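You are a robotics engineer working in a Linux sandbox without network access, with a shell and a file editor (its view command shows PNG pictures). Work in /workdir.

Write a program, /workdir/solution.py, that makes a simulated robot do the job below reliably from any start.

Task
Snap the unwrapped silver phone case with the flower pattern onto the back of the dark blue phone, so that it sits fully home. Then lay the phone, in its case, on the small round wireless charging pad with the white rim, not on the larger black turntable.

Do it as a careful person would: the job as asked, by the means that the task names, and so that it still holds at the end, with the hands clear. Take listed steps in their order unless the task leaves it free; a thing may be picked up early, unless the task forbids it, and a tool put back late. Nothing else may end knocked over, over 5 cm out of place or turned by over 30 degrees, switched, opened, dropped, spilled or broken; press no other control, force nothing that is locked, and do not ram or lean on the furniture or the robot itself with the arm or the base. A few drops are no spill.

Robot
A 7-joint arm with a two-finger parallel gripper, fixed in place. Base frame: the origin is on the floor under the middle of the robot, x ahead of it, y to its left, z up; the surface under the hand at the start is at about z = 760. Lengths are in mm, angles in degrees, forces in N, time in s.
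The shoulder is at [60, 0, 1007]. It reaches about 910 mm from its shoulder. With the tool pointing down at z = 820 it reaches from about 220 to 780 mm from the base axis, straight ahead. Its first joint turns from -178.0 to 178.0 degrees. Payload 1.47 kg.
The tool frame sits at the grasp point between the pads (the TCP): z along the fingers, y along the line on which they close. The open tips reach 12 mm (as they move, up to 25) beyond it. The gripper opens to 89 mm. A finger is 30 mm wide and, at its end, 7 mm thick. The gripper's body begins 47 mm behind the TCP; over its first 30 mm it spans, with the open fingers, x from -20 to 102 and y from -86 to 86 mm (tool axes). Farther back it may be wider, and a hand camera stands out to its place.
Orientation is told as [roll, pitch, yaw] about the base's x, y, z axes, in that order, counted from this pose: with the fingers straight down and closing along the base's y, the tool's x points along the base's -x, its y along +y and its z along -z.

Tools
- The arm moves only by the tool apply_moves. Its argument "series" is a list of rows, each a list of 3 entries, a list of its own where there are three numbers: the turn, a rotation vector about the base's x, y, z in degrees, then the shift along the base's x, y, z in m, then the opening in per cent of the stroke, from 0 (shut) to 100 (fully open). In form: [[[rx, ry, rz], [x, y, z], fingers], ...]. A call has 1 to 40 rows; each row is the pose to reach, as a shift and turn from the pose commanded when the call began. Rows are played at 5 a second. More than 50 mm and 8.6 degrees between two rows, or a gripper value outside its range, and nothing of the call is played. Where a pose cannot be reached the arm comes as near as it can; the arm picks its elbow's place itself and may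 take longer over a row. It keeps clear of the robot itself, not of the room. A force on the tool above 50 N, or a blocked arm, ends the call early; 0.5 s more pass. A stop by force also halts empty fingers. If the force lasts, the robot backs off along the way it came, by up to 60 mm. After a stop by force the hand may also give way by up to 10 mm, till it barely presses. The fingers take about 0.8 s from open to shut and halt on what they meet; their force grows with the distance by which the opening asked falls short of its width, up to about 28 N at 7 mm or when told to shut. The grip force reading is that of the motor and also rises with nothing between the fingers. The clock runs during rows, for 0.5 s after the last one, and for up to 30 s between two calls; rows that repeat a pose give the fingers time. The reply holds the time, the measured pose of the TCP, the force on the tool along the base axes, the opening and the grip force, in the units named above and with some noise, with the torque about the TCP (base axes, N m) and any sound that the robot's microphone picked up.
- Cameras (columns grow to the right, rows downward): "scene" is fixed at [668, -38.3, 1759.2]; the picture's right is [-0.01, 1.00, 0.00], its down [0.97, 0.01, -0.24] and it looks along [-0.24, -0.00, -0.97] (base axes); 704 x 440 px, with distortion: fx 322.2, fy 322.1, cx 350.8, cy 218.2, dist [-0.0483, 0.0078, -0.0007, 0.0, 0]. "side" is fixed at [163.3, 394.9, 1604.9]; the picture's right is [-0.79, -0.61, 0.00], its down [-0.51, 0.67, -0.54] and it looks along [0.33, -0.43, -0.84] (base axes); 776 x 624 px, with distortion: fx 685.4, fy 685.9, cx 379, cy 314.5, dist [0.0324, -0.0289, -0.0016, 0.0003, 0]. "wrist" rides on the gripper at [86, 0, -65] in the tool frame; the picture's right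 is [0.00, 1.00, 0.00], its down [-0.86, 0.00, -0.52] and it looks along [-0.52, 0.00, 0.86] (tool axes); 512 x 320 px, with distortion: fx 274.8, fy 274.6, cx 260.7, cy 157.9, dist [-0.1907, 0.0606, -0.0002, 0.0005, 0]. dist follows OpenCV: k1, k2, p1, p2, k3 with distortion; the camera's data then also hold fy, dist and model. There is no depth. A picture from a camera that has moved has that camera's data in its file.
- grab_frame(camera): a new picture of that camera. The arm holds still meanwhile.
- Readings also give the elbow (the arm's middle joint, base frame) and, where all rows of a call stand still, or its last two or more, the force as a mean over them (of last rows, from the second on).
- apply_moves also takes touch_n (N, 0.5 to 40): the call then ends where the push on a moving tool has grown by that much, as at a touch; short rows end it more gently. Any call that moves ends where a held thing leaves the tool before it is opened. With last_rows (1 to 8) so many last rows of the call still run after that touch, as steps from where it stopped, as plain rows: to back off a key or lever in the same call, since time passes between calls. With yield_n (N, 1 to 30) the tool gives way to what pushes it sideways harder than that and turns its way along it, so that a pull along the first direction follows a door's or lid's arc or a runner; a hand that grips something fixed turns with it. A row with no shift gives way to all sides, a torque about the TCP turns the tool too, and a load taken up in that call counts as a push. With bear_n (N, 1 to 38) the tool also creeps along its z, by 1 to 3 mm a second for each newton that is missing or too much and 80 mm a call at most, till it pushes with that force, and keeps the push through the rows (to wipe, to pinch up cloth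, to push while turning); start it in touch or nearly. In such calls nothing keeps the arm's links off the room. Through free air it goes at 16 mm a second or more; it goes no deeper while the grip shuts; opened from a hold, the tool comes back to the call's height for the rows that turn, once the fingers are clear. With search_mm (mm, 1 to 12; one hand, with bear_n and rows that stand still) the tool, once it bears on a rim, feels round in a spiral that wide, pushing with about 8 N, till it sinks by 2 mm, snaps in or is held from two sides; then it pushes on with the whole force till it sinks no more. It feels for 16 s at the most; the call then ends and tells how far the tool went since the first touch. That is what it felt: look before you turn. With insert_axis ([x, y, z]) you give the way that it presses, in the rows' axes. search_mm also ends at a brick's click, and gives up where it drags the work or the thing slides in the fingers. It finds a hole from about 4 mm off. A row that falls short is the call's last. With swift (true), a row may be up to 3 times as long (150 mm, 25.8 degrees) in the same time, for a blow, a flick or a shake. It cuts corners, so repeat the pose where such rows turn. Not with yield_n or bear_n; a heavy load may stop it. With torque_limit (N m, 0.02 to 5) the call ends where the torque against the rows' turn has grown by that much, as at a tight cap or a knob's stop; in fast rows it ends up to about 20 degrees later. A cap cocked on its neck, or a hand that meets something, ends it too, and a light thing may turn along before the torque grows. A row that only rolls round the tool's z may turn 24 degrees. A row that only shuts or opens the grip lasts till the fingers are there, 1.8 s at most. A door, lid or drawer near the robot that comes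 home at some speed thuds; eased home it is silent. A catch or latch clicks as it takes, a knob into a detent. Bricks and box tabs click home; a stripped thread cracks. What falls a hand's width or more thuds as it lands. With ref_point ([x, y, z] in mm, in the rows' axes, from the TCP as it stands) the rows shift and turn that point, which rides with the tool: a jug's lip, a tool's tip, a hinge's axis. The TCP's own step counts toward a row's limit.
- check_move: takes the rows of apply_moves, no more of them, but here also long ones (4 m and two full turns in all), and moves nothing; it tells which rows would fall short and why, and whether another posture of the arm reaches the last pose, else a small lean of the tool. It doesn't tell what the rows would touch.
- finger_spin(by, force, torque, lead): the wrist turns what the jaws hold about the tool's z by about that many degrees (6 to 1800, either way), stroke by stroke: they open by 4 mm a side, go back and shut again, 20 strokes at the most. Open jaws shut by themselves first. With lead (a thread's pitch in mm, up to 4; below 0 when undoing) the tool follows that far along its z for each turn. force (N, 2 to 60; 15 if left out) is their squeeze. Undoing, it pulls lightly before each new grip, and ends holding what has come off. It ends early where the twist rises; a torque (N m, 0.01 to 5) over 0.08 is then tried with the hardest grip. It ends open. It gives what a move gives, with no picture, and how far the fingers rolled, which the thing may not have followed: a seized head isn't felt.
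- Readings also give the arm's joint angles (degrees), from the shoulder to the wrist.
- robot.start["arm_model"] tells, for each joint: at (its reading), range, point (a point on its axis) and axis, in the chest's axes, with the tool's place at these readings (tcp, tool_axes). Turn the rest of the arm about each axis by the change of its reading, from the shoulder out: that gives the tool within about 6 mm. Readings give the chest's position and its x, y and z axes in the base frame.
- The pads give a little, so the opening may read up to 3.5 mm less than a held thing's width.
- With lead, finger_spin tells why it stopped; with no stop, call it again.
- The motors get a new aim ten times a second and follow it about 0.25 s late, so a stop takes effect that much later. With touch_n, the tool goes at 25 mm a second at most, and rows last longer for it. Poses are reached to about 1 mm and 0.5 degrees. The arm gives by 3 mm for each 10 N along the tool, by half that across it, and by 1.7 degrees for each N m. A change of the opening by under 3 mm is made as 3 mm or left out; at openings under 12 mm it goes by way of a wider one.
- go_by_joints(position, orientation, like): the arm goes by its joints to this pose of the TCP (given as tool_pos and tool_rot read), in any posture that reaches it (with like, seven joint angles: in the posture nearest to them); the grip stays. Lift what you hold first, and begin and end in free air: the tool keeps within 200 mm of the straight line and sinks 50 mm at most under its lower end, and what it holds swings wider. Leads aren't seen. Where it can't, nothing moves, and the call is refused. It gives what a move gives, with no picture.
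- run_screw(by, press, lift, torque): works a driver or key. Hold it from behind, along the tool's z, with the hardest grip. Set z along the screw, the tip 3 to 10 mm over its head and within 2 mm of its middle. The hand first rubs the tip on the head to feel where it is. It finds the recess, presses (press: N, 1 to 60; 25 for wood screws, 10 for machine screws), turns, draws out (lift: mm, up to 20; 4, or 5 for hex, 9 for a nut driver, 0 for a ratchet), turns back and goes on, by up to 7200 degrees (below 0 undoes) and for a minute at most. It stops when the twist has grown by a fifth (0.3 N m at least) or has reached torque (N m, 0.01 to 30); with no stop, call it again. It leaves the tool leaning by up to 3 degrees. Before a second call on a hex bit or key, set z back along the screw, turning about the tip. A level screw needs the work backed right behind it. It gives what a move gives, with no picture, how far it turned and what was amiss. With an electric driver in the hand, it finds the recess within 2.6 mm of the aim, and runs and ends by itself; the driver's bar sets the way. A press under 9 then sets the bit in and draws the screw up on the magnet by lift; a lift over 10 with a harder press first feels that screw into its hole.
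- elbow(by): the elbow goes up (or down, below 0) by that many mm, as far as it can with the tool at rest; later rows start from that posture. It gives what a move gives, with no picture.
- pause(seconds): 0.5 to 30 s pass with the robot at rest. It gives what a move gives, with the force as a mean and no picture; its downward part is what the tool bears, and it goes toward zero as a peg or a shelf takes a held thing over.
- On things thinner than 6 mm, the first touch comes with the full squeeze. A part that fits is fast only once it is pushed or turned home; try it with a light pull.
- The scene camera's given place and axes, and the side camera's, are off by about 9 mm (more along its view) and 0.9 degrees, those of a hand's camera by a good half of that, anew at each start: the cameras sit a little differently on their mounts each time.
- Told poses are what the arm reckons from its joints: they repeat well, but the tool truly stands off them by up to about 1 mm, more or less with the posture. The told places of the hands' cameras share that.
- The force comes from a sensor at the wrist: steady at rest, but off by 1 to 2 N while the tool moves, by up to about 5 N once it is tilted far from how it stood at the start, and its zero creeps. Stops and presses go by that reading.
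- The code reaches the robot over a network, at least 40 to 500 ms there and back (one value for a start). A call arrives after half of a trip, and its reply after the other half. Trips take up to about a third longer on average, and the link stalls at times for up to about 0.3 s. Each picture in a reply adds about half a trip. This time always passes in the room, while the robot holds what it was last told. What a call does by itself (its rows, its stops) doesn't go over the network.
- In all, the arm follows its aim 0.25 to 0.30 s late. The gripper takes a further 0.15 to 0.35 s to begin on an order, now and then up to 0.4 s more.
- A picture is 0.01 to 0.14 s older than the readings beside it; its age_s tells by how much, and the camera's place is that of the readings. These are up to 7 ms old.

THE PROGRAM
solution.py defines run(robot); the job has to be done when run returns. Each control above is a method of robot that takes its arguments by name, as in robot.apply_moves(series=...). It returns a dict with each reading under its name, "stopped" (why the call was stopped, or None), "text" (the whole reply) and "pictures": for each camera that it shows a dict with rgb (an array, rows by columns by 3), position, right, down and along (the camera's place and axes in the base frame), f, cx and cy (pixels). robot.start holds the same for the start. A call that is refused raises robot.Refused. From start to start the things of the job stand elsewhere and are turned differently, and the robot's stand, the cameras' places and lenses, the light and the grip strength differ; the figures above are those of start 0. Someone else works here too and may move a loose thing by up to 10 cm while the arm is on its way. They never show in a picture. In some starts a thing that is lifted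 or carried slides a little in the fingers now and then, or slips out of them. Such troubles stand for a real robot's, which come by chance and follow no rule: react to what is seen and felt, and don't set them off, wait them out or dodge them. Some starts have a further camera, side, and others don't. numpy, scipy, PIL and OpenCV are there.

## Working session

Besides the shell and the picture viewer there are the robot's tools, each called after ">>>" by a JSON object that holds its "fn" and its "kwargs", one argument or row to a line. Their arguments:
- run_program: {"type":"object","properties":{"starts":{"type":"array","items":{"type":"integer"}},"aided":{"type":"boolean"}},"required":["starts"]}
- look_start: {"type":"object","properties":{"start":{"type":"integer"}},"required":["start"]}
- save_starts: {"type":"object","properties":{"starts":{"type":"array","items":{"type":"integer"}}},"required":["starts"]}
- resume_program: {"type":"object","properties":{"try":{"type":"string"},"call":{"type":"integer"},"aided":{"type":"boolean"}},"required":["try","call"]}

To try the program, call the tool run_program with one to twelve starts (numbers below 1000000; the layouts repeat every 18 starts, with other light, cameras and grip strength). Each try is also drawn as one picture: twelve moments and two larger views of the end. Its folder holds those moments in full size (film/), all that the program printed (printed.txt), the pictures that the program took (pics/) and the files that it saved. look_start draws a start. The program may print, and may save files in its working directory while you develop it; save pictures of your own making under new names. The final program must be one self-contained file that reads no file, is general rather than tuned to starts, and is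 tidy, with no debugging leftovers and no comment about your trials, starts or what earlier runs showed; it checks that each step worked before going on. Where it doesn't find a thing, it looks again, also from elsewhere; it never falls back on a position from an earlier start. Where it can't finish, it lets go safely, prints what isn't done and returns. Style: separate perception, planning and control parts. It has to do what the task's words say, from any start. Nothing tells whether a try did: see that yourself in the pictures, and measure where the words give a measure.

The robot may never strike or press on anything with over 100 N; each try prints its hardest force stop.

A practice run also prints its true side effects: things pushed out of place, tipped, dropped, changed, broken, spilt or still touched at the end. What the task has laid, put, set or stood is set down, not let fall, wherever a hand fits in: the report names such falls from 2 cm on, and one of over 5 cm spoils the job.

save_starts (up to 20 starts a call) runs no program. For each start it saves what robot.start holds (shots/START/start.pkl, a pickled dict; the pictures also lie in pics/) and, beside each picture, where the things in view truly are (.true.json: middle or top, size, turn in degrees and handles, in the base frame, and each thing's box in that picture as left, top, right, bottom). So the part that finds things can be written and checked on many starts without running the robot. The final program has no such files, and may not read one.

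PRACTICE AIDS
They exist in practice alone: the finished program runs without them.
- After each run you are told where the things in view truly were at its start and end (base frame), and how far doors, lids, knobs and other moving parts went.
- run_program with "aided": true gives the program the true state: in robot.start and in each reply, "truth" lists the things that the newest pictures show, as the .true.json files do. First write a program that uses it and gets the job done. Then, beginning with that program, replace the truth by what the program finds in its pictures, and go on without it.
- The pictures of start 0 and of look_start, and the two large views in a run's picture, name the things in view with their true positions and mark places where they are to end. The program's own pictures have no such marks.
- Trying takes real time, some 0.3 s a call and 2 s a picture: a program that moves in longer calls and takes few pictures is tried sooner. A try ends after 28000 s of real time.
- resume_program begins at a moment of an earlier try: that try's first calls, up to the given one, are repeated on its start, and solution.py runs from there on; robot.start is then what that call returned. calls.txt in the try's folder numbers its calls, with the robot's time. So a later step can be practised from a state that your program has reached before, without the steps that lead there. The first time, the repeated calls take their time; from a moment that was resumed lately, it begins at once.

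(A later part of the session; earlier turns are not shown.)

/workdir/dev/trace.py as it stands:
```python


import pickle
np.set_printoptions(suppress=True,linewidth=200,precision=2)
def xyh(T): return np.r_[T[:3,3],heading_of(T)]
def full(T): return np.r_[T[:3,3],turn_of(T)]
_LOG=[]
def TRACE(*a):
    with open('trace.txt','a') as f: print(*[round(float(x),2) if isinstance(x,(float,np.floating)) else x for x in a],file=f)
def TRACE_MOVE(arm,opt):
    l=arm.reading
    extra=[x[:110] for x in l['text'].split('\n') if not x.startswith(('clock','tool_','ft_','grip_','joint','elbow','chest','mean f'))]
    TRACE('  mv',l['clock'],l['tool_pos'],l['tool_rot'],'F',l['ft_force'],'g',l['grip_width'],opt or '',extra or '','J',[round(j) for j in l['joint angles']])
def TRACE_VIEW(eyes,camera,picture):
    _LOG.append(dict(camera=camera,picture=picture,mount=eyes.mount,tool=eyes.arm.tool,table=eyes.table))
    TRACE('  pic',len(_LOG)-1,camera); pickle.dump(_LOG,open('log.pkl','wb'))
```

```bash
cd /workdir; for r in runs/008*; do echo $r; grep -v '^  ' $r/trace.txt | cut -c1-200; grep heard $r/trace.txt | cut -c1-170; done
```

```text
runs/008_start0
spot case [(0.87, array([416., -14., 770.,   0.])), (0.43, array([488., -12., 770.,   0.]))]
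mount [ 5.46 -2.87  9.42  0.3   0.48 -0.36] [420.58  -0.19 771.77   0.17] 0.17
case [420.7   -0.1  771.77  -0.03   0.07   0.23]
flash [ 1.  -2.5  0. ] 0.14
spot phone [(0.54, array([374.  , 182.  , 770.27, 168.  ])), (0.11, array([ 774.  , -134.  ,  770.27,   48.  ]))]
phone 0.59 [374.37 201.91 769.27 168.53] 1.0 True
hover [420.76  -0.37 771.93   0.07   0.07   0.21] (np.float64(0.31971792162478313), np.float64(0.07872918774157812))
down [ 0.74  1.13 -0.07 -0.1   0.   -0.09]
held [-0.24  0.03  3.19  0.19 -0.02 -0.27] 85.7 [-0.2, -0.6, -0.4]
held [-0.96  0.02  3.3  -0.11 -0.21 -0.29] 85.7 [-0.1, -0.2, 0.0]
peek [0. 0. 0. 0. 0. 0.] 0.0
held [-1.09  0.27  3.66  0.04  0.01 -0.41] 85.7 [-0.1, -0.2, -0.1]
case [420.73   0.01 771.81  -0.01   0.05   0.28]
flash [-2.25 -1.75  0.  ] 0.12
phone 0.58 [374.59 202.03 769.27 168.58] 1.0 True
hover [420.63  -0.09 771.83   0.07   0.06   0.25] (np.float64(0.14641504372040348), np.float64(0.05626449369287596))
down [ 0.07  0.11 -0.47  0.1  -0.1  -0.25]
held [ 0.06 -0.09  4.09 -0.02  0.08  0.05] 85.7 [0.2, -0.5, -0.1]
held [-0.48  0.04  3.74 -0.34 -0.09  0.02] 85.7 [-0.3, 0.0, 0.1]
peek [ 0.  0.  0.  0.  0. -0.] 0.0
held [-0.01 -0.43  4.06  0.06  0.    0.2 ] 85.7 [0.1, -0.2, -0.1]
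case [421.2    0.34 771.77  -0.01   0.11   0.5 ]
flash [ 1.25 -2.25  0.  ] 0.12
phone 0.58 [374.7  201.85 769.27 168.55] 1.0 True
hover [421.17   0.27 771.88   0.07   0.04   0.46] (np.float64(0.1296012985716548), np.float64(0.12049168577299274))
down [-0.47 -0.13 -0.22  0.    0.   -0.24]
held [ 0.5   0.1   3.64 -0.04 -0.15  0.12] 85.7 [-0.4, -0.8, -0.1]
held [ 0.39  0.04  3.61 -0.3  -0.34  0.07] 85.7 [0.0, -0.8, -0.3]
peek [ 0.  0.  0.  0.  0. -0.] 0.0
held [ 0.24  0.06  3.74  0.01 -0.21 -0.02] 85.7 [-0.3, -0.6, 0.3]
case [421.63  -0.05 771.93  -0.06   0.05   0.65]
flash [ 1.25 -2.    0.  ] 0.16
phone 0.59 [374.5  201.85 769.27 168.57] 1.0 True
hover [421.68  -0.16 771.68   0.1    0.08   0.62] (np.float64(0.2730503552540653), np.float64(0.08475707531315597))
down [-0.89  0.53 -0.52  0.4   0.2   0.02]
held [ 0.43  0.15  4.09 -0.5  -0.45 -0.2 ] 85.7 [0.0, -0.6, 0.2]
held [ 0.07  0.43  3.43 -0.86 -0.68 -0.15] 85.7 [-0.2, -0.9, 0.0]
peek [ 0.  0.  0.  0.  0. -0.] 0.0
held [ 0.28 -0.33  3.87 -0.6  -0.53 -0.25] 85.7 [-0.4, -0.7, -0.1]
case [423.35   0.95 771.98  -0.03   0.02   0.65]
flash [ 1. -2.  0.] 0.17
phone 0.57 [374.48 201.56 769.27 168.58] 1.0 True
hover [423.13   0.92 771.57   0.1    0.06   0.64] (np.float64(0.46408282760020475), np.float64(0.03709050404208176))
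down [-1.04  0.3   0.77  0.3  -0.   -0.16]
held [ 0.75  0.28  2.8  -0.4  -0.13 -0.26] 85.7 [0.1, -0.7, -0.3]
held [ 0.53 -0.11  2.35 -0.61 -0.26 -0.31] 85.7 [-0.4, -0.5, -0.3]
peek [0. 0. 0. 0. 0. 0.] 0.0
held [ 0.44 -0.15  2.98 -0.36 -0.15 -0.25] 85.7 [-0.2, -0.5, 0.5]
case [423.97   1.3  772.05  -0.07   0.03   0.52]
flash [ 1. -2.  0.] 0.17
phone 0.58 [374.47 201.81 769.27 168.58] 1.0 True
hover [423.9    1.31 771.85   0.1    0.08   0.5 ] (np.float64(0.2133124114616373), np.float64(0.07735480207429941))
down [ 0.4   0.21 -0.45  0.1  -0.1   0.1 ]
held [-0.03  0.21  3.56 -0.    0.06 -0.23] 85.7 [-0.1, -1.1, 0.1]
held [-0.51  0.06  3.65 -0.26 -0.12 -0.28] 85.7 [-0.1, -0.6, -0.2]
peek [0. 0. 0. 0. 0. 0.] 0.0
held [-0.2  -0.25  4.04  0.05 -0.03 -0.03] 85.7 [-0.2, -0.5, 0.4]
case [424.45   1.32 772.04  -0.05   0.01   0.79]
flash [-2.25 -1.75  0.  ] 0.14
phone 0.59 [374.68 201.86 769.27 168.57] 1.0 True
hover [424.19   1.41 771.87   0.05   0.09   0.74] (np.float64(0.32969508641077844), np.float64(0.06892388303802884))
down [-0.09  0.31 -0.33  0.1  -0.3   0.04]
held [ 0.32  0.16  3.67 -0.15  0.3  -0.14] 85.7 [0.1, -0.7, -0.1]
held [-0.13 -0.3   3.55 -0.51  0.15 -0.17] 85.7 [-0.3, -0.4, 0.0]
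peek [ 0.  0.  0.  0.  0. -0.] 0.0
held [-0.02 -0.02  3.7  -0.21  0.3  -0.19] 85.7 [-0.1, -0.2, 0.4]
case [424.82   1.21 771.89  -0.06   0.07   0.59]
flash [ 1.   -2.25  0.  ] 0.15
phone 0.58 [374.61 201.89 769.27 168.56] 1.0 True
hover [425.22   1.25 771.73   0.1    0.06   0.56] (np.float64(0.4349977125937588), np.float64(0.09694441836702285))
down [-0.52  0.04  0.13 -0.1   0.2  -0.04]
held [ 0.26  0.13  3.23 -0.1  -0.25 -0.06] 85.7 [-0.3, -0.5, 0.2]
held [ 0.21  0.08  3.23 -0.4  -0.4  -0.15] 85.7 [-0.3, -0.5, -0.1]
peek [-0.  0.  0.  0.  0. -0.] 0.0
held [ 0.33  0.11  3.13 -0.13 -0.27 -0.26] 85.7 [-0.4, -0.4, 0.1]
case [425.74   1.78 771.95  -0.02   0.07   0.45]
flash [-2. -2.  0.] 0.16
phone 0.57 [374.68 202.03 769.27 168.57] 1.0 True
hover [425.96   1.71 771.89   0.06   0.06   0.42] (np.float64(0.2360739242345073), np.float64(0.07666773842009383))
down [ 0.04  0.42 -0.41 -0.1  -0.2   0.02]
held [ 0.03  0.3   3.9  -0.47  0.12 -0.31] 85.7 [-0.5, -0.4, -0.3]
held [-0.66 -0.05  4.03 -0.72 -0.06 -0.31] 85.7 [-0.3, -0.3, -0.4]
peek [0. 0. 0. 0. 0. 0.] 0.0
held [-0.16  0.1   3.89 -0.48  0.13 -0.22] 85.7 [-0.3, -0.7, -0.5]
case [426.84   2.45 772.05  -0.07   0.05   0.88]
flash [-2.25 -1.75  0.  ] 0.19
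phone 0.58 [374.55 201.94 769.27 168.58] 1.0 True
hover [426.76   2.37 771.9    0.08   0.04   0.87] (np.float64(0.18935701484374323), np.float64(0.08018441510050871))
down [-1.76  0.04  0.5   0.1  -0.2   0.07]
held [ 0.5   0.25  3.32 -0.2   0.06  0.35] 86.0 [-0.2, -0.4, -0.3]
held [ 0.39  0.28  2.87 -0.58 -0.04  0.16] 86.0 [-0.4, -0.3, 0.3]
peek [0. 0. 0. 0. 0. 0.] 0.0
held [ 0.49 -0.22  3.59 -0.25  0.1   0.23] 85.7 [-0.3, -0.6, -0.1]
case [427.55   3.13 771.79  -0.02   0.05   1.39]
flash [-2. -2.  0.] 0.15
phone 0.58 [374.61 201.77 769.27 168.58] 1.0 True
hover [427.6    3.14 771.72   0.07   0.07   1.39] (np.float64(0.08669346929379317), np.float64(0.05142819578053703))
down [-0.81  0.32  0.22 -0.2   0.   -0.01]
held [ 0.92  0.19  2.83  0.04  0.05 -0.25] 85.7 [-0.2, -0.7, -0.2]
held [ 0.58  0.03  3.12 -0.24 -0.11 -0.38] 85.7 [0.0, -0.5, -0.4]
peek [ 0.  0.  0.  0.  0. -0.] 0.0
held [ 0.38  0.22  3.22  0.05  0.   -0.32] 85.7 [-0.1, -0.1, 0.1]
case [426.85   2.99 771.65  -0.04   0.09   1.25]
flash [-2.5 -1.5  0. ] 0.17
phone 0.57 [374.77 201.9  769.27 168.58] 1.0 True
hover [426.95   2.89 771.89   0.07   0.05   1.22] (np.float64(0.2826975412465351), np.float64(0.09943951374142967))
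down [ 0.35  0.19  0.49 -0.1  -0.2   0.02]
held [-0.53  0.41  2.86  0.06  0.09 -0.12] 85.7 [-0.3, -0.6, -0.2]
held [-0.7  -0.24  3.18 -0.12 -0.01 -0.17] 85.7 [-0.2, -0.8, -0.7]
peek [1.11 0.08 0.   0.   0.   0.01] 1.0
held [-1.13 -0.05  2.71 -0.17  0.01 -0.17] 85.7 [-0.2, -0.9, -0.4]
lowered 0.52
case [374.76 202.15 773.39  -0.2   -0.3  168.14]
flash [-2.5 -1.5  0. ] 1.5
spot phone [(0.11, array([ 774.  , -138.  ,  770.27,   52.  ])), (0.11, array([906.  , 600.  , 770.27,   0.  ]))]
spot phone [(0.09, array([ 872.  , -372.  ,  770.27,   52.  ])), (0.07, array([ 880.  , -332.  ,  770.27,  116.  ]))]
spot phone [(0.11, array([906.  , 600.  , 770.27,   0.  ])), (0.1, array([ 802.  , -152.  ,  770.27,   88.  ]))]
spot phone [(0.1, array([ 870.  , -370.  ,  770.27,   48.  ])), (0.08, array([ 878.  , -330.  ,  770.27,  124.  ]))]
spot phone [(0.07, array([410.  , 170.  , 770.27,  80.  ])), (0.03, array([396.  , 124.  , 770.27,  76.  ]))]
spot phone [(0.11, array([906.  , 600.  , 770.27,   0.  ])), (0.1, array([ 794.  , -124.  ,  770.27,   16.  ]))]
spot phone [(0.09, array([ 870.  , -370.  ,  770.27,   48.  ])), (0.07, array([ 876.  , -330.  ,  770.27,  124.  ]))]
spot phone [(0.02, array([384.  , 200.  , 770.27, 164.  ])), (0.02, array([616.  , 158.  , 770.27,   0.  ]))]
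spot phone [(0.11, array([904.  , 600.  , 770.27,   0.  ])), (0.11, array([ 790.  , -128.  ,  770.27,   20.  ]))]
spot phone [(0.09, array([ 870.  , -370.  ,  770.27,   48.  ])), (0.08, array([ 878.  , -330.  ,  770.27,  124.  ]))]
spot phone [(0.03, array([214.  , 290.  , 770.27, 128.  ])), (0.01, array([414.  , 182.  , 770.27,  88.  ]))]
spot phone [(0.13, array([ 768.  , -170.  ,  770.27,  112.  ])), (0.11, array([ 782.  , -132.  ,  770.27,   36.  ]))]
spot phone [(0.09, array([ 872.  , -372.  ,  770.27,   52.  ])), (0.07, array([ 878.  , -332.  ,  770.27,  124.  ]))]
spot phone [(0.01, array([684.  , 662.  , 770.27, 172.  ])), (0.01, array([836.  , 444.  , 770.27, 144.  ]))]
spot phone [(0.12, array([ 776.  , -186.  ,  770.27,  132.  ])), (0.11, array([ 774.  , -140.  ,  770.27,   48.  ]))]
spot phone [(0.03, array([120.  , -32.  , 770.27,  92.  ])), (0.02, array([ 818.  , -338.  ,  770.27,   72.  ]))]
spot phone [(0.08, array([ 798.  , -110.  ,  770.27,    8.  ])), (0.08, array([ 770.  , -152.  ,  770.27,  100.  ]))]
case [374.65 202.49 773.34  -0.18  -0.31 168.14]
flash [-2.5 -1.5  0. ] 1.51
spot phone [(0.11, array([906.  , 600.  , 770.27,   0.  ])), (0.11, array([ 768.  , -174.  ,  770.27,  116.  ]))]
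spot phone [(0.08, array([ 870.  , -370.  ,  770.27,   48.  ])), (0.06, array([ 876.  , -330.  ,  770.27,  124.  ]))]
spot phone [(0.11, array([ 774.  , -178.  ,  770.27,  124.  ])), (0.11, array([906.  , 600.  , 770.27,   0.  ]))]
spot phone [(0.09, array([ 868.  , -366.  ,  770.27,   52.  ])), (0.08, array([ 876.  , -326.  ,  770.27,  124.  ]))]
spot phone [(0.05, array([408.  , 164.  , 770.27,  76.  ])), (0.03, array([446.  , 178.  , 770.27, 172.  ]))]
spot phone [(0.11, array([ 792.  , -126.  ,  770.27,   16.  ])), (0.1, array([906.  , 600.  , 770.27,   0.  ]))]
spot phone [(0.1, array([ 870.  , -370.  ,  770.27,   48.  ])), (0.08, array([ 876.  , -330.  ,  770.27,  124.  ]))]
spot phone [(0.02, array([386.  , 202.  , 770.27, 156.  ])), (0.02, array([616.  , 158.  , 770.27,   0.  ]))]
spot phone [(0.1, array([906.  , 600.  , 770.27,   0.  ])), (0.1, array([ 810.  , -154.  ,  770.27,   84.  ]))]
spot phone [(0.1, array([ 870.  , -370.  ,  770.27,   48.  ])), (0.09, array([ 876.  , -330.  ,  770.27,  124.  ]))]
spot phone [(0.03, array([214.  , 292.  , 770.27, 128.  ])), (0.02, array([414.  , 186.  , 770.27,  88.  ]))]
spot phone [(0.11, array([ 780.  , -134.  ,  770.27,   36.  ])), (0.1, array([ 784.  , -186.  ,  770.27,  156.  ]))]
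spot phone [(0.08, array([ 872.  , -372.  ,  770.27,   52.  ])), (0.06, array([ 878.  , -332.  ,  770.27,  124.  ]))]
spot phone [(0.01, array([684.  , 664.  , 770.27, 168.  ])), (0.01, array([836.  , 444.  , 770.27, 144.  ]))]
spot phone [(0.12, array([ 774.  , -136.  ,  770.27,   48.  ])), (0.12, array([ 772.  , -180.  ,  770.27,  128.  ]))]
spot phone [(0.04, array([120.  , -32.  , 770.27,  92.  ])), (0.02, array([ 834.  , -190.  ,  770.27,   24.  ]))]
spot phone [(0.08, array([ 806.  , -108.  ,  770.27,    0.  ])), (0.07, array([ 772.  , -140.  ,  770.27,   60.  ]))]
case [374.91 202.39 773.34  -0.17  -0.31 168.13]
flash [-2.5 -1.5  0. ] 1.51
spot phone [(0.12, array([ 796.  , -120.  ,  770.27,    4.  ])), (0.12, array([906.  , 600.  , 770.27,   0.  ]))]
spot phone [(0.09, array([ 870.  , -370.  ,  770.27,   48.  ])), (0.07, array([ 876.  , -330.  ,  770.27,  124.  ]))]
spot phone [(0.12, array([ 784.  , -186.  ,  770.27,  156.  ])), (0.11, array([906.  , 600.  , 770.27,   0.  ]))]
spot phone [(0.09, array([ 868.  , -368.  ,  770.27,   48.  ])), (0.07, array([ 874.  , -326.  ,  770.27,  124.  ]))]
spot phone [(0.04, array([408.  , 174.  , 770.27,  80.  ])), (0.02, array([420.  , 214.  , 770.27,  72.  ]))]
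spot phone [(0.12, array([ 796.  , -122.  ,  770.27,    4.  ])), (0.1, array([906.  , 600.  , 770.27,   0.  ]))]
spot phone [(0.09, array([ 870.  , -370.  ,  770.27,   52.  ])), (0.07, array([ 876.  , -330.  ,  770.27,  124.  ]))]
spot phone [(0.02, array([384.  , 200.  , 770.27, 164.  ])), (0.01, array([616.  , 158.  , 770.27,   0.  ]))]
spot phone [(0.1, array([906.  , 600.  , 770.27,   0.  ])), (0.1, array([ 770.  , -168.  ,  770.27,  112.  ]))]
spot phone [(0.09, array([ 870.  , -370.  ,  770.27,   48.  ])), (0.08, array([ 876.  , -330.  ,  770.27,  124.  ]))]
spot phone [(0.04, array([212.  , 290.  , 770.27, 124.  ])), (0.02, array([414.  , 182.  , 770.27,  88.  ]))]
spot phone [(0.12, array([ 782.  , -132.  ,  770.27,   28.  ])), (0.12, array([ 774.  , -178.  ,  770.27,  124.  ]))]
spot phone [(0.08, array([ 870.  , -370.  ,  770.27,   48.  ])), (0.07, array([ 876.  , -330.  ,  770.27,  124.  ]))]
spot phone [(0.01, array([684.  , 662.  , 770.27, 172.  ])), (0.01, array([836.  , 446.  , 770.27, 144.  ]))]
spot phone [(0.12, array([906.  , 600.  , 770.27,   0.  ])), (0.11, array([ 772.  , -136.  ,  770.27,   52.  ]))]
spot phone [(0.04, array([120.  , -30.  , 770.27,  92.  ])), (0.03, array([ 802.  , -184.  ,  770.27,  132.  ]))]
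spot phone [(0.08, array([ 770.  , -158.  ,  770.27,  108.  ])), (0.08, array([ 800.  , -108.  ,  770.27,    4.  ]))]
case [374.72 202.26 773.25  -0.13  -0.31 168.16]
flash [-2.5 -1.5  0. ] 1.57
spot phone [(0.11, array([906.  , 600.  , 770.27,   0.  ])), (0.11, array([ 802.  , -152.  ,  770.27,   88.  ]))]
spot phone [(0.09, array([ 870.  , -370.  ,  770.27,   48.  ])), (0.07, array([ 876.  , -330.  ,  770.27,  124.  ]))]
spot phone [(0.12, array([906.  , 600.  , 770.27,   0.  ])), (0.12, array([ 798.  , -124.  ,  770.27,    0.  ]))]
spot phone [(0.1, array([ 870.  , -370.  ,  770.27,   48.  ])), (0.08, array([ 880.  , -330.  ,  770.27,  116.  ]))]
spot phone [(0.05, array([410.  , 174.  , 770.27,  80.  ])), (0.03, array([ 268.  , -264.  ,  770.27,   12.  ]))]
spot phone [(0.11, array([ 792.  , -124.  ,  770.27,   12.  ])), (0.11, array([ 766.  , -172.  ,  770.27,  112.  ]))]
spot phone [(0.09, array([ 870.  , -370.  ,  770.27,   48.  ])), (0.07, array([ 876.  , -330.  ,  770.27,  124.  ]))]
spot phone [(0.02, array([384.  , 200.  , 770.27, 164.  ])), (0.02, array([616.  , 158.  , 770.27,   0.  ]))]
spot phone [(0.11, array([906.  , 600.  , 770.27,   0.  ])), (0.1, array([ 802.  , -152.  ,  770.27,   88.  ]))]
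spot phone [(0.09, array([ 870.  , -370.  ,  770.27,   48.  ])), (0.08, array([ 876.  , -330.  ,  770.27,  124.  ]))]
spot phone [(0.02, array([414.  , 186.  , 770.27,  88.  ])), (0.02, array([382.  , 220.  , 770.27, 156.  ]))]
spot phone [(0.1, array([ 796.  , -122.  ,  770.27,    4.  ])), (0.1, array([906.  , 600.  , 770.27,   0.  ]))]
spot phone [(0.09, array([ 870.  , -370.  ,  770.27,   48.  ])), (0.07, array([ 876.  , -330.  ,  770.27,  124.  ]))]
spot phone [(0.01, array([682.  , 664.  , 770.27, 168.  ])), (0.01, array([620.  , 664.  , 770.27,   0.  ]))]
spot phone [(0.12, array([ 774.  , -136.  ,  770.27,   48.  ])), (0.11, array([ 818.  , -164.  ,  770.27,   56.  ]))]
spot phone [(0.04, array([120.  , -32.  , 770.27,  92.  ])), (0.03, array([ 806.  , -180.  ,  770.27,  136.  ]))]
spot phone [(0.09, array([ 866.  , -338.  ,  770.27,  120.  ])), (0.09, array([ 784.  , -184.  ,  770.27,  132.  ]))]
case [374.78 202.38 773.19  -0.15  -0.27 168.15]
flash [-2.5 -1.5  0. ] 1.55
spot phone [(0.11, array([906.  , 600.  , 770.27,   0.  ])), (0.11, array([ 772.  , -176.  ,  770.27,  120.  ]))]
spot phone [(0.1, array([ 868.  , -368.  ,  770.27,   48.  ])), (0.08, array([ 874.  , -320.  ,  770.27,  124.  ]))]
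spot phone [(0.12, array([ 780.  , -130.  ,  770.27,   36.  ])), (0.11, array([904.  , 600.  , 770.27,   0.  ]))]
< truncated lines 196-627 >
...]
spot phone [(0.11, array([200.  , 290.  , 769.46,  92.  ])), (0.03, array([578.  , 244.  , 769.46,  88.  ]))]
spot phone [(0.16, array([ 842.  , -314.  ,  769.46,   88.  ])), (0.1, array([794.  , -56.  , 769.46,   4.  ]))]
spot phone [(0.12, array([ 834.  , -310.  ,  769.46,   88.  ])), (0.09, array([402.  ,  32.  , 769.46,  64.  ]))]
spot phone [(0.01, array([644.  , 700.  , 769.46,   8.  ])), (0.01, array([736.  , 514.  , 769.46, 144.  ]))]
spot phone [(0.17, array([ 842.  , -314.  ,  769.46,   88.  ])), (0.11, array([780.  , -66.  , 769.46,  32.  ]))]
spot phone [(0.1, array([ 834.  , -310.  ,  769.46,   88.  ])), (0.06, array([ 768.  , -112.  ,  769.46,   36.  ]))]
spot phone [(0.1, array([800.  , -56.  , 769.46,   8.  ])), (0.09, array([ 856.  , -322.  ,  769.46,   48.  ]))]
case [619.97  64.62 771.87  -0.43   0.37 118.6 ]
flash [-2. -2.  0.] 1.82
spot phone [(0.17, array([ 842.  , -314.  ,  769.46,   88.  ])), (0.12, array([792.  , -58.  , 769.46,   8.  ]))]
spot phone [(0.11, array([ 834.  , -310.  ,  769.46,   88.  ])), (0.07, array([ 826.  , -352.  ,  769.46,   44.  ]))]
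spot phone [(0.14, array([ 842.  , -314.  ,  769.46,   88.  ])), (0.11, array([796.  , -58.  , 769.46,   0.  ]))]
spot phone [(0.12, array([ 834.  , -310.  ,  769.46,   88.  ])), (0.08, array([ 828.  , -352.  ,  769.46,   48.  ]))]
spot phone [(0.06, array([622.  ,  52.  , 769.46, 128.  ])), (0.04, array([ 588.  , -410.  ,  769.46,  100.  ]))]
spot phone [(0.18, array([ 842.  , -314.  ,  769.46,   88.  ])), (0.1, array([790.  , -58.  , 769.46,   8.  ]))]
spot phone [(0.12, array([ 834.  , -310.  ,  769.46,   88.  ])), (0.08, array([ 828.  , -350.  ,  769.46,   48.  ]))]
spot phone [(0.05, array([622.  ,  62.  , 769.46, 116.  ])), (0.03, array([170.  , 300.  , 769.46, 148.  ]))]
spot phone [(0.17, array([ 842.  , -314.  ,  769.46,   88.  ])), (0.11, array([786.  , -62.  , 769.46,  32.  ]))]
spot phone [(0.12, array([ 834.  , -310.  ,  769.46,   88.  ])), (0.08, array([ 826.  , -350.  ,  769.46,   44.  ]))]
spot phone [(0.11, array([200.  , 290.  , 769.46,  92.  ])), (0.03, array([578.  , 244.  , 769.46,  88.  ]))]
spot phone [(0.16, array([ 842.  , -314.  ,  769.46,   88.  ])), (0.09, array([770.  , -76.  , 769.46,  52.  ]))]
spot phone [(0.11, array([ 834.  , -310.  ,  769.46,   88.  ])), (0.09, array([398.  ,  34.  , 769.46,  64.  ]))]
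spot phone [(0.01, array([738.  , 498.  , 769.46,  28.  ])), (0.01, array([620.  , 396.  , 769.46,   4.  ]))]
spot phone [(0.19, array([ 842.  , -314.  ,  769.46,   88.  ])), (0.11, array([776.  , -70.  , 769.46,  36.  ]))]
spot phone [(0.1, array([ 834.  , -310.  ,  769.46,   88.  ])), (0.06, array([ 830.  , -350.  ,  769.46,   48.  ]))]
spot phone [(0.1, array([800.  , -54.  , 769.46,   4.  ])), (0.09, array([ 772.  , -106.  ,  769.46,  112.  ]))]
case [619.95  64.34 771.66  -0.43   0.29 118.63]
flash [-2. -2.  0.] 1.8
spot phone [(0.18, array([ 842.  , -314.  ,  769.46,   88.  ])), (0.13, array([796.  , -58.  , 769.46,   0.  ]))]
spot phone [(0.11, array([ 834.  , -310.  ,  769.46,   88.  ])), (0.07, array([ 824.  , -350.  ,  769.46,   44.  ]))]
spot phone [(0.14, array([ 842.  , -314.  ,  769.46,   88.  ])), (0.1, array([ 772.  , -118.  ,  769.46,  120.  ]))]
spot phone [(0.13, array([ 834.  , -310.  ,  769.46,   88.  ])), (0.08, array([ 830.  , -352.  ,  769.46,   48.  ]))]
spot phone [(0.06, array([620.  ,  52.  , 769.46, 128.  ])), (0.04, array([ 588.  , -410.  ,  769.46,  100.  ]))]
spot phone [(0.16, array([ 842.  , -314.  ,  769.46,   88.  ])), (0.1, array([798.  , -56.  , 769.46,   0.  ]))]
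spot phone [(0.12, array([ 834.  , -310.  ,  769.46,   88.  ])), (0.08, array([ 830.  , -352.  ,  769.46,   48.  ]))]
spot phone [(0.05, array([622.  ,  62.  , 769.46, 116.  ])), (0.02, array([168.  , 302.  , 769.46, 148.  ]))]
spot phone [(0.16, array([ 842.  , -314.  ,  769.46,   88.  ])), (0.1, array([802.  , -60.  , 769.46, 168.  ]))]
spot phone [(0.12, array([ 834.  , -310.  ,  769.46,   88.  ])), (0.08, array([ 826.  , -352.  ,  769.46,   44.  ]))]
spot phone [(0.11, array([200.  , 290.  , 769.46,  92.  ])), (0.03, array([578.  , 244.  , 769.46,  88.  ]))]
spot phone [(0.16, array([ 842.  , -314.  ,  769.46,   88.  ])), (0.1, array([792.  , -58.  , 769.46,   8.  ]))]
spot phone [(0.11, array([ 834.  , -310.  ,  769.46,   88.  ])), (0.1, array([400.  ,  32.  , 769.46,  64.  ]))]
spot phone [(0.01, array([736.  , 512.  , 769.46,  52.  ])), (0.01, array([620.  , 404.  , 769.46, 176.  ]))]
spot phone [(0.17, array([ 842.  , -314.  ,  769.46,   88.  ])), (0.11, array([776.  , -70.  , 769.46,  36.  ]))]
spot phone [(0.1, array([ 834.  , -310.  ,  769.46,   88.  ])), (0.06, array([784.  , -98.  , 769.46,   8.  ]))]
spot phone [(0.1, array([800.  , -54.  , 769.46,   4.  ])), (0.09, array([ 770.  , -100.  ,  769.46,  104.  ]))]
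case [619.88  64.51 771.82  -0.37   0.32 118.61]
flash [-2.   -1.75  0.  ] 1.9
spot phone [(0.17, array([ 842.  , -314.  ,  769.46,   88.  ])), (0.11, array([788.  , -60.  , 769.46,  12.  ]))]
spot phone [(0.11, array([ 834.  , -308.  ,  769.46,   88.  ])), (0.07, array([ 828.  , -350.  ,  769.46,   48.  ]))]
spot phone [(0.14, array([ 842.  , -314.  ,  769.46,   88.  ])), (0.1, array([772.  , -74.  , 769.46,  48.  ]))]
spot phone [(0.12, array([ 834.  , -310.  ,  769.46,   88.  ])), (0.08, array([ 826.  , -350.  ,  769.46,   48.  ]))]
spot phone [(0.06, array([622.  ,  52.  , 769.46, 128.  ])), (0.03, array([ 572.  , -410.  ,  769.46,   80.  ]))]
spot phone [(0.16, array([ 842.  , -314.  ,  769.46,   88.  ])), (0.1, array([792.  , -60.  , 769.46,   8.  ]))]
spot phone [(0.12, array([ 834.  , -310.  ,  769.46,   88.  ])), (0.08, array([ 826.  , -352.  ,  769.46,   44.  ]))]
spot phone [(0.05, array([622.  ,  62.  , 769.46, 116.  ])), (0.02, array([802.  , -50.  , 769.46,   4.  ]))]
spot phone [(0.17, array([ 842.  , -314.  ,  769.46,   88.  ])), (0.1, array([772.  , -74.  , 769.46,  48.  ]))]
spot phone [(0.12, array([ 834.  , -310.  ,  769.46,   88.  ])), (0.08, array([ 824.  , -350.  ,  769.46,   44.  ]))]
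spot phone [(0.11, array([200.  , 290.  , 769.46,  92.  ])), (0.03, array([614.  , 398.  , 769.46,   0.  ]))]
spot phone [(0.16, array([ 842.  , -314.  ,  769.46,   88.  ])), (0.09, array([796.  , -58.  , 769.46,   0.  ]))]
spot phone [(0.13, array([ 834.  , -310.  ,  769.46,   92.  ])), (0.09, array([404.  ,  34.  , 769.46,  64.  ]))]
spot phone [(0.01, array([738.  , 514.  , 769.46, 144.  ])), (0.01, array([620.  , 396.  , 769.46,   4.  ]))]
spot phone [(0.17, array([ 842.  , -314.  ,  769.46,   88.  ])), (0.11, array([826.  , -96.  , 769.46, 100.  ]))]
spot phone [(0.09, array([ 834.  , -310.  ,  769.46,   88.  ])), (0.06, array([ 768.  , -114.  ,  769.46,   40.  ]))]
spot phone [(0.1, array([800.  , -54.  , 769.46,   4.  ])), (0.09, array([ 788.  , -132.  ,  769.46,  132.  ]))]
case [619.98  64.56 771.6   -0.34   0.34 118.59]
flash [-2. -2.  0.] 1.93
spot phone [(0.17, array([ 842.  , -314.  ,  769.46,   88.  ])), (0.12, array([804.  , -56.  , 769.46,   0.  ]))]
spot phone [(0.11, array([ 834.  , -310.  ,  769.46,   88.  ])), (0.07, array([ 828.  , -350.  ,  769.46,   48.  ]))]
spot phone [(0.14, array([ 842.  , -314.  ,  769.46,   88.  ])), (0.1, array([802.  , -60.  , 769.46, 168.  ]))]
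spot phone [(0.12, array([ 834.  , -310.  ,  769.46,   88.  ])), (0.07, array([ 828.  , -350.  ,  769.46,   48.  ]))]
spot phone [(0.06, array([620.  ,  54.  , 769.46, 128.  ])), (0.04, array([ 588.  , -410.  ,  769.46,  100.  ]))]
spot phone [(0.16, array([ 842.  , -314.  ,  769.46,   88.  ])), (0.1, array([794.  , -58.  , 769.46,   4.  ]))]
spot phone [(0.12, array([ 834.  , -310.  ,  769.46,   88.  ])), (0.07, array([ 826.  , -352.  ,  769.46,   44.  ]))]
spot phone [(0.04, array([622.  ,  62.  , 769.46, 116.  ])), (0.02, array([616.  , 208.  , 769.46,   0.  ]))]
spot phone [(0.17, array([ 842.  , -314.  ,  769.46,   88.  ])), (0.1, array([788.  , -62.  , 769.46,  28.  ]))]
spot phone [(0.12, array([ 834.  , -310.  ,  769.46,   88.  ])), (0.08, array([ 824.  , -352.  ,  769.46,   44.  ]))]
spot phone [(0.11, array([200.  , 290.  , 769.46,  92.  ])), (0.03, array([614.  , 398.  , 769.46,   0.  ]))]
spot phone [(0.16, array([ 842.  , -314.  ,  769.46,   88.  ])), (0.1, array([794.  , -58.  , 769.46,   4.  ]))]
spot phone [(0.11, array([ 834.  , -310.  ,  769.46,   92.  ])), (0.1, array([396.  ,  32.  , 769.46,  64.  ]))]
spot phone [(0.01, array([738.  , 514.  , 769.46, 144.  ])), (0.01, array([620.  , 392.  , 769.46,   4.  ]))]
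spot phone [(0.16, array([ 842.  , -314.  ,  769.46,   88.  ])), (0.11, array([776.  , -72.  , 769.46,  44.  ]))]
spot phone [(0.1, array([ 834.  , -310.  ,  769.46,   88.  ])), (0.06, array([790.  , -98.  , 769.46,   0.  ]))]
spot phone [(0.1, array([800.  , -56.  , 769.46,   8.  ])), (0.09, array([ 788.  , -132.  ,  769.46,  132.  ]))]
case [619.95  64.41 771.77  -0.35   0.36 118.6 ]
flash [-2. -2.  0.] 1.85
spot phone [(0.18, array([ 842.  , -314.  ,  769.46,   88.  ])), (0.12, array([794.  , -56.  , 769.46,   4.  ]))]
spot phone [(0.11, array([ 834.  , -310.  ,  769.46,   88.  ])), (0.07, array([ 826.  , -350.  ,  769.46,   44.  ]))]
spot phone [(0.14, array([ 842.  , -312.  ,  769.46,   92.  ])), (0.1, array([ 774.  , -122.  ,  769.46,  124.  ]))]
spot phone [(0.12, array([ 834.  , -310.  ,  769.46,   88.  ])), (0.07, array([ 828.  , -352.  ,  769.46,   48.  ]))]
spot phone [(0.06, array([620.  ,  54.  , 769.46, 128.  ])), (0.04, array([ 570.  , -410.  ,  769.46,   80.  ]))]
spot phone [(0.16, array([ 842.  , -314.  ,  769.46,   88.  ])), (0.11, array([788.  , -60.  , 769.46,  16.  ]))]
spot phone [(0.12, array([ 834.  , -310.  ,  769.46,   88.  ])), (0.07, array([ 826.  , -350.  ,  769.46,   44.  ]))]
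spot phone [(0.05, array([622.  ,  62.  , 769.46, 116.  ])), (0.03, array([166.  , 302.  , 769.46, 148.  ]))]
spot phone [(0.17, array([ 842.  , -314.  ,  769.46,   88.  ])), (0.11, array([790.  , -58.  , 769.46,  12.  ]))]
spot phone [(0.12, array([ 834.  , -312.  ,  769.46,   88.  ])), (0.08, array([ 828.  , -352.  ,  769.46,   48.  ]))]
spot phone [(0.1, array([200.  , 290.  , 769.46,  92.  ])), (0.03, array([578.  , 242.  , 769.46,  88.  ]))]
spot phone [(0.16, array([ 842.  , -314.  ,  769.46,   88.  ])), (0.1, array([796.  , -56.  , 769.46,   4.  ]))]
spot phone [(0.11, array([ 834.  , -310.  ,  769.46,   88.  ])), (0.09, array([400.  ,  28.  , 769.46,  64.  ]))]
spot phone [(0.01, array([738.  , 514.  , 769.46, 144.  ])), (0.01, array([620.  , 396.  , 769.46,   4.  ]))]
spot phone [(0.17, array([ 842.  , -314.  ,  769.46,   88.  ])), (0.11, array([828.  , -92.  , 769.46,  92.  ]))]
spot phone [(0.1, array([ 834.  , -310.  ,  769.46,   88.  ])), (0.06, array([ 828.  , -350.  ,  769.46,   48.  ]))]
spot phone [(0.1, array([802.  , -54.  , 769.46,   4.  ])), (0.09, array([ 856.  , -322.  ,  769.46,   48.  ]))]
case [619.86  64.59 771.7   -0.4    0.31 118.6 ]
flash [-2. -2.  0.] 1.9
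spot phone [(0.18, array([ 842.  , -314.  ,  769.46,   88.  ])), (0.11, array([800.  , -58.  , 769.46,  12.  ]))]
spot phone [(0.11, array([ 834.  , -310.  ,  769.46,   88.  ])), (0.07, array([ 826.  , -352.  ,  769.46,   44.  ]))]
spot phone [(0.14, array([ 842.  , -314.  ,  769.46,   88.  ])), (0.11, array([794.  , -58.  , 769.46,   4.  ]))]
spot phone [(0.12, array([ 834.  , -310.  ,  769.46,   88.  ])), (0.07, array([ 824.  , -352.  ,  769.46,   44.  ]))]
spot phone [(0.06, array([622.  ,  52.  , 769.46, 128.  ])), (0.04, array([ 588.  , -410.  ,  769.46,  100.  ]))]
spot phone [(0.15, array([ 842.  , -314.  ,  769.46,   88.  ])), (0.1, array([794.  , -58.  , 769.46,   8.  ]))]
spot phone [(0.12, array([ 834.  , -310.  ,  769.46,   88.  ])), (0.08, array([ 824.  , -352.  ,  769.46,   44.  ]))]
spot phone [(0.06, array([622.  ,  62.  , 769.46, 116.  ])), (0.03, array([172.  , 300.  , 769.46, 148.  ]))]
spot phone [(0.16, array([ 842.  , -314.  ,  769.46,   88.  ])), (0.1, array([790.  , -58.  , 769.46,  12.  ]))]
spot phone [(0.11, array([ 834.  , -310.  ,  769.46,   88.  ])), (0.08, array([ 826.  , -350.  ,  769.46,   44.  ]))]
spot phone [(0.1, array([202.  , 290.  , 769.46,  92.  ])), (0.03, array([614.  , 398.  , 769.46,   0.  ]))]
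spot phone [(0.16, array([ 842.  , -314.  ,  769.46,   88.  ])), (0.1, array([774.  , -70.  , 769.46,  40.  ]))]
spot phone [(0.11, array([ 834.  , -310.  ,  769.46,   88.  ])), (0.09, array([396.  ,  38.  , 769.46,  64.  ]))]
spot phone [(0.0, array([740.  , 514.  , 769.46, 144.  ])), (0.0, array([620.  , 400.  , 769.46,   0.  ]))]
spot phone [(0.19, array([ 842.  , -314.  ,  769.46,   88.  ])), (0.11, array([776.  , -68.  , 769.46,  36.  ]))]
spot phone [(0.1, array([ 834.  , -310.  ,  769.46,   88.  ])), (0.06, array([ 768.  , -112.  ,  769.46,   36.  ]))]
spot phone [(0.1, array([800.  , -54.  , 769.46,   8.  ])), (0.09, array([ 772.  , -102.  ,  769.46,  108.  ]))]
case [619.95  64.4  771.69  -0.35   0.32 118.6 ]
flash [-2.   -1.75  0.  ] 1.91
spot phone [(0.17, array([ 842.  , -314.  ,  769.46,   88.  ])), (0.11, array([800.  , -60.  , 769.46, 176.  ]))]
spot phone [(0.11, array([ 834.  , -310.  ,  769.46,   88.  ])), (0.07, array([ 824.  , -352.  ,  769.46,   44.  ]))]
spot phone [(0.14, array([ 842.  , -312.  ,  769.46,   92.  ])), (0.1, array([894.  , 676.  , 769.46,  24.  ]))]
spot phone [(0.12, array([ 834.  , -310.  ,  769.46,   88.  ])), (0.08, array([ 828.  , -350.  ,  769.46,   48.  ]))]
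spot phone [(0.06, array([620.  ,  54.  , 769.46, 128.  ])), (0.03, array([ 590.  , -410.  ,  769.46,   92.  ]))]
spot phone [(0.16, array([ 842.  , -314.  ,  769.46,   88.  ])), (0.1, array([772.  , -72.  , 769.46,  44.  ]))]
spot phone [(0.12, array([ 834.  , -310.  ,  769.46,   88.  ])), (0.08, array([ 828.  , -350.  ,  769.46,   48.  ]))]
spot phone [(0.04, array([622.  ,  62.  , 769.46, 116.  ])), (0.02, array([616.  , 208.  , 769.46,   0.  ]))]
spot phone [(0.16, array([ 842.  , -314.  ,  769.46,   88.  ])), (0.11, array([792.  , -56.  , 769.46,   8.  ]))]
spot phone [(0.12, array([ 834.  , -310.  ,  769.46,   88.  ])), (0.08, array([ 826.  , -350.  ,  769.46,   44.  ]))]
spot phone [(0.12, array([200.  , 292.  , 769.46,  88.  ])), (0.03, array([578.  , 244.  , 769.46,  88.  ]))]
spot phone [(0.16, array([ 842.  , -314.  ,  769.46,   88.  ])), (0.1, array([788.  , -60.  , 769.46,  16.  ]))]
spot phone [(0.12, array([ 834.  , -310.  ,  769.46,   88.  ])), (0.1, array([396.  ,  32.  , 769.46,  64.  ]))]
spot phone [(0.01, array([738.  , 514.  , 769.46, 144.  ])), (0.01, array([620.  , 404.  , 769.46, 176.  ]))]
spot phone [(0.17, array([ 842.  , -314.  ,  769.46,   88.  ])), (0.1, array([802.  , -86.  , 769.46,  88.  ]))]
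spot phone [(0.1, array([ 834.  , -310.  ,  769.46,   88.  ])), (0.06, array([ 782.  , -100.  ,  769.46,   12.  ]))]
spot phone [(0.1, array([798.  , -56.  , 769.46,   8.  ])), (0.09, array([770.  , -96.  , 769.46, 100.  ]))]
```

```bash
cd /workdir; ls; ls runs | tail; wc -l dev/*.py; cat dev/build.sh; cat dev/p1_base.py
```

```text
dev
pics
runs
shots
solution.py
start0
004_start0
004_start13
004_start17
004_start4
004_start8
005_start2
006_start0
007_start0
008_start0
008_start2
   55 dev/ba.py
   22 dev/e1.py
   24 dev/e2.py
   28 dev/e3.py
   27 dev/geo.py
    5 dev/lib.py
    8 dev/mont.py
   38 dev/motion.py
  126 dev/p1_base.py
  374 dev/p2_see.py
  104 dev/p3_plan.py
  438 dev/p4_act.py
   29 dev/petal.py
   13 dev/t_coarse.py
   16 dev/trace.py
   53 dev/x_arm.py
 1360 total
cd /workdir; cat dev/p1_base.py dev/p2_see.py dev/p3_plan.py dev/p4_act.py dev/trace.py $1 > solution.py; python3 -c "import ast;ast.parse(open('solution.py').read())"
"""Snap the silver flower case onto the blue phone, then lay the phone on the charging pad.

Lengths are in mm, angles in degrees, forces in N. A pose is a 4 x 4 matrix in the base frame.
The frames of the case and of the phone sit in the middle of their backs, with x towards the
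head (the camera end) and z out of the back.
"""
from functools import lru_cache

import cv2
import numpy as np
from scipy.optimize import least_squares
from scipy.spatial.transform import Rotation

# ======================================================================================
# The things of the job, and geometry
# ======================================================================================

TABLE_Z = 760.0
CASE_HALF = (74.5, 43.0)
CASE_HEIGHT = 11.5
CASE_BACK = 2.0                  # thickness of the case's back
CASE_WINDOW = (53.0, -3.5)       # middle of the camera cut-out
PHONE_HALF = (72.4, 40.7)
PHONE_HEIGHT = 9.0
PHONE_CORNER = 11.0
PHONE_WINDOW = (54.3, -3.7)      # middle of the black camera window
PHONE_FLASH = (54.3, 1.2)
PAD_RADIUS = 49.0
PAD_FACE_RADIUS = 42.5           # the grey face inside the white rim
PAD_HEIGHT = 9.0

# The petals printed on the case, as ellipses: x, y, half axes, direction.
PETALS = np.array([
    (18.07, 26.72, 3.6, 2.4, 106), (27.22, 22.93, 3.5, 2.7, 16), (14.34, 21.76, 3.0, 2.2, 144),
    (25.75, 15.05, 4.1, 2.7, 132), (16.94, 13.84, 3.7, 2.7, 58), (-14.21, 11.45, 4.1, 2.7, 69),
    (-20.72, 9.64, 4.0, 2.7, 124), (33.93, 4.22, 6.3, 4.6, 72), (-39.17, 1.91, 6.3, 4.2, 70),
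    (23.13, 0.82, 6.6, 4.5, 129), (-23.66, 2.16, 4.0, 2.8, 174), (-49.26, -1.03, 6.8, 4.5, 133),
    (-8.85, 1.60, 3.4, 2.7, 144), (-15.66, -4.22, 4.4, 3.0, 82), (19.46, -11.10, 6.5, 4.5, 1),
    (-28.97, -12.95, 6.4, 4.3, 156), (-53.14, -13.36, 6.9, 4.9, 7), (32.68, -20.65, 6.7, 4.6, 82),
    (-39.50, -23.00, 7.1, 4.9, 84), (62.29, -19.85, 4.1, 2.4, 113), (3.67, -20.89, 4.5, 3.0, 3),
    (54.48, -26.21, 2.9, 1.9, 31), (-10.10, -29.23, 4.8, 3.2, 45), (0.42, -30.68, 5.0, 3.5, 113),
    (-7.65, -14.19, 4.6, 3.0, 60), (-12.93, -19.73, 4.1, 3.4, 0),
])
PETAL_POINTS = np.c_[PETALS[:, :2], np.zeros(len(PETALS))]


def pose(position=(0, 0, 0), turn=(0, 0, 0)):
    """A pose from a position and a rotation vector."""
    result = np.eye(4)
    result[:3, :3] = Rotation.from_rotvec(turn, degrees=True).as_matrix()
    result[:3, 3] = position
    return result


def flat_pose(x, y, z, heading):
    return pose((x, y, z), (0, 0, heading))


def transform(frame, points):
    return np.asarray(points, float) @ frame[:3, :3].T + frame[:3, 3]


def inverse(frame):
    return np.linalg.inv(frame)


def heading_of(frame):
    return np.degrees(np.arctan2(frame[1, 0], frame[0, 0]))


def tilt_of(frame):
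    return np.degrees(np.arccos(np.clip(frame[2, 2], -1, 1)))


def turn_of(frame):
    return Rotation.from_matrix(frame[:3, :3]).as_rotvec(degrees=True)


def levelled(frame, z=None):
    return flat_pose(*frame[:2, 3], frame[2, 3] if z is None else z, heading_of(frame))


def raised(frame, height):
    return pose((0, 0, height)) @ frame


def wrap(angle):
    return (angle + 180) % 360 - 180


def difference(a, b):
    """Distance and angle between two poses."""
    return np.linalg.norm(a[:3, 3] - b[:3, 3]), np.linalg.norm(turn_of(inverse(a) @ b))


def grid(half_x, half_y, step):
    """Points of the plane z = 0, laid out like a picture: x along the columns, y down the rows."""
    x, y = np.meshgrid(np.arange(-half_x, half_x + 1e-6, step),
                       np.arange(-half_y, half_y + 1e-6, step))
    return np.stack([x, y, np.zeros_like(x)], axis=-1)


def box_distance(points, half, corner=0.0):
    """Signed distance of points from a rectangle with rounded corners."""
    beyond = np.abs(points[..., :2]) - np.subtract(half, corner)
    return (np.linalg.norm(np.maximum(beyond, 0), axis=-1)
            + np.minimum(beyond.max(axis=-1), 0) - corner)


def box_outline(half, corner, step):
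    """Points and outward normals round a rectangle with rounded corners."""
    inner = np.subtract(half, corner)
    angles = np.arange(step / corner / 2, 2 * np.pi, step / corner)
    arcs = np.c_[np.cos(angles), np.sin(angles)]
    points, normals = list(np.sign(arcs) * inner + corner * arcs), list(arcs)
    for side in (1, -1):
        for x in np.arange(-inner[0] + step / 2, inner[0], step):
            points.append((x, side * half[1]))
            normals.append((0, side))
        for y in np.arange(-inner[1] + step / 2, inner[1], step):
            points.append((side * half[0], y))
            normals.append((side, 0))
    zeros = np.zeros(len(points))
    return np.c_[points, zeros], np.c_[normals, zeros]
```

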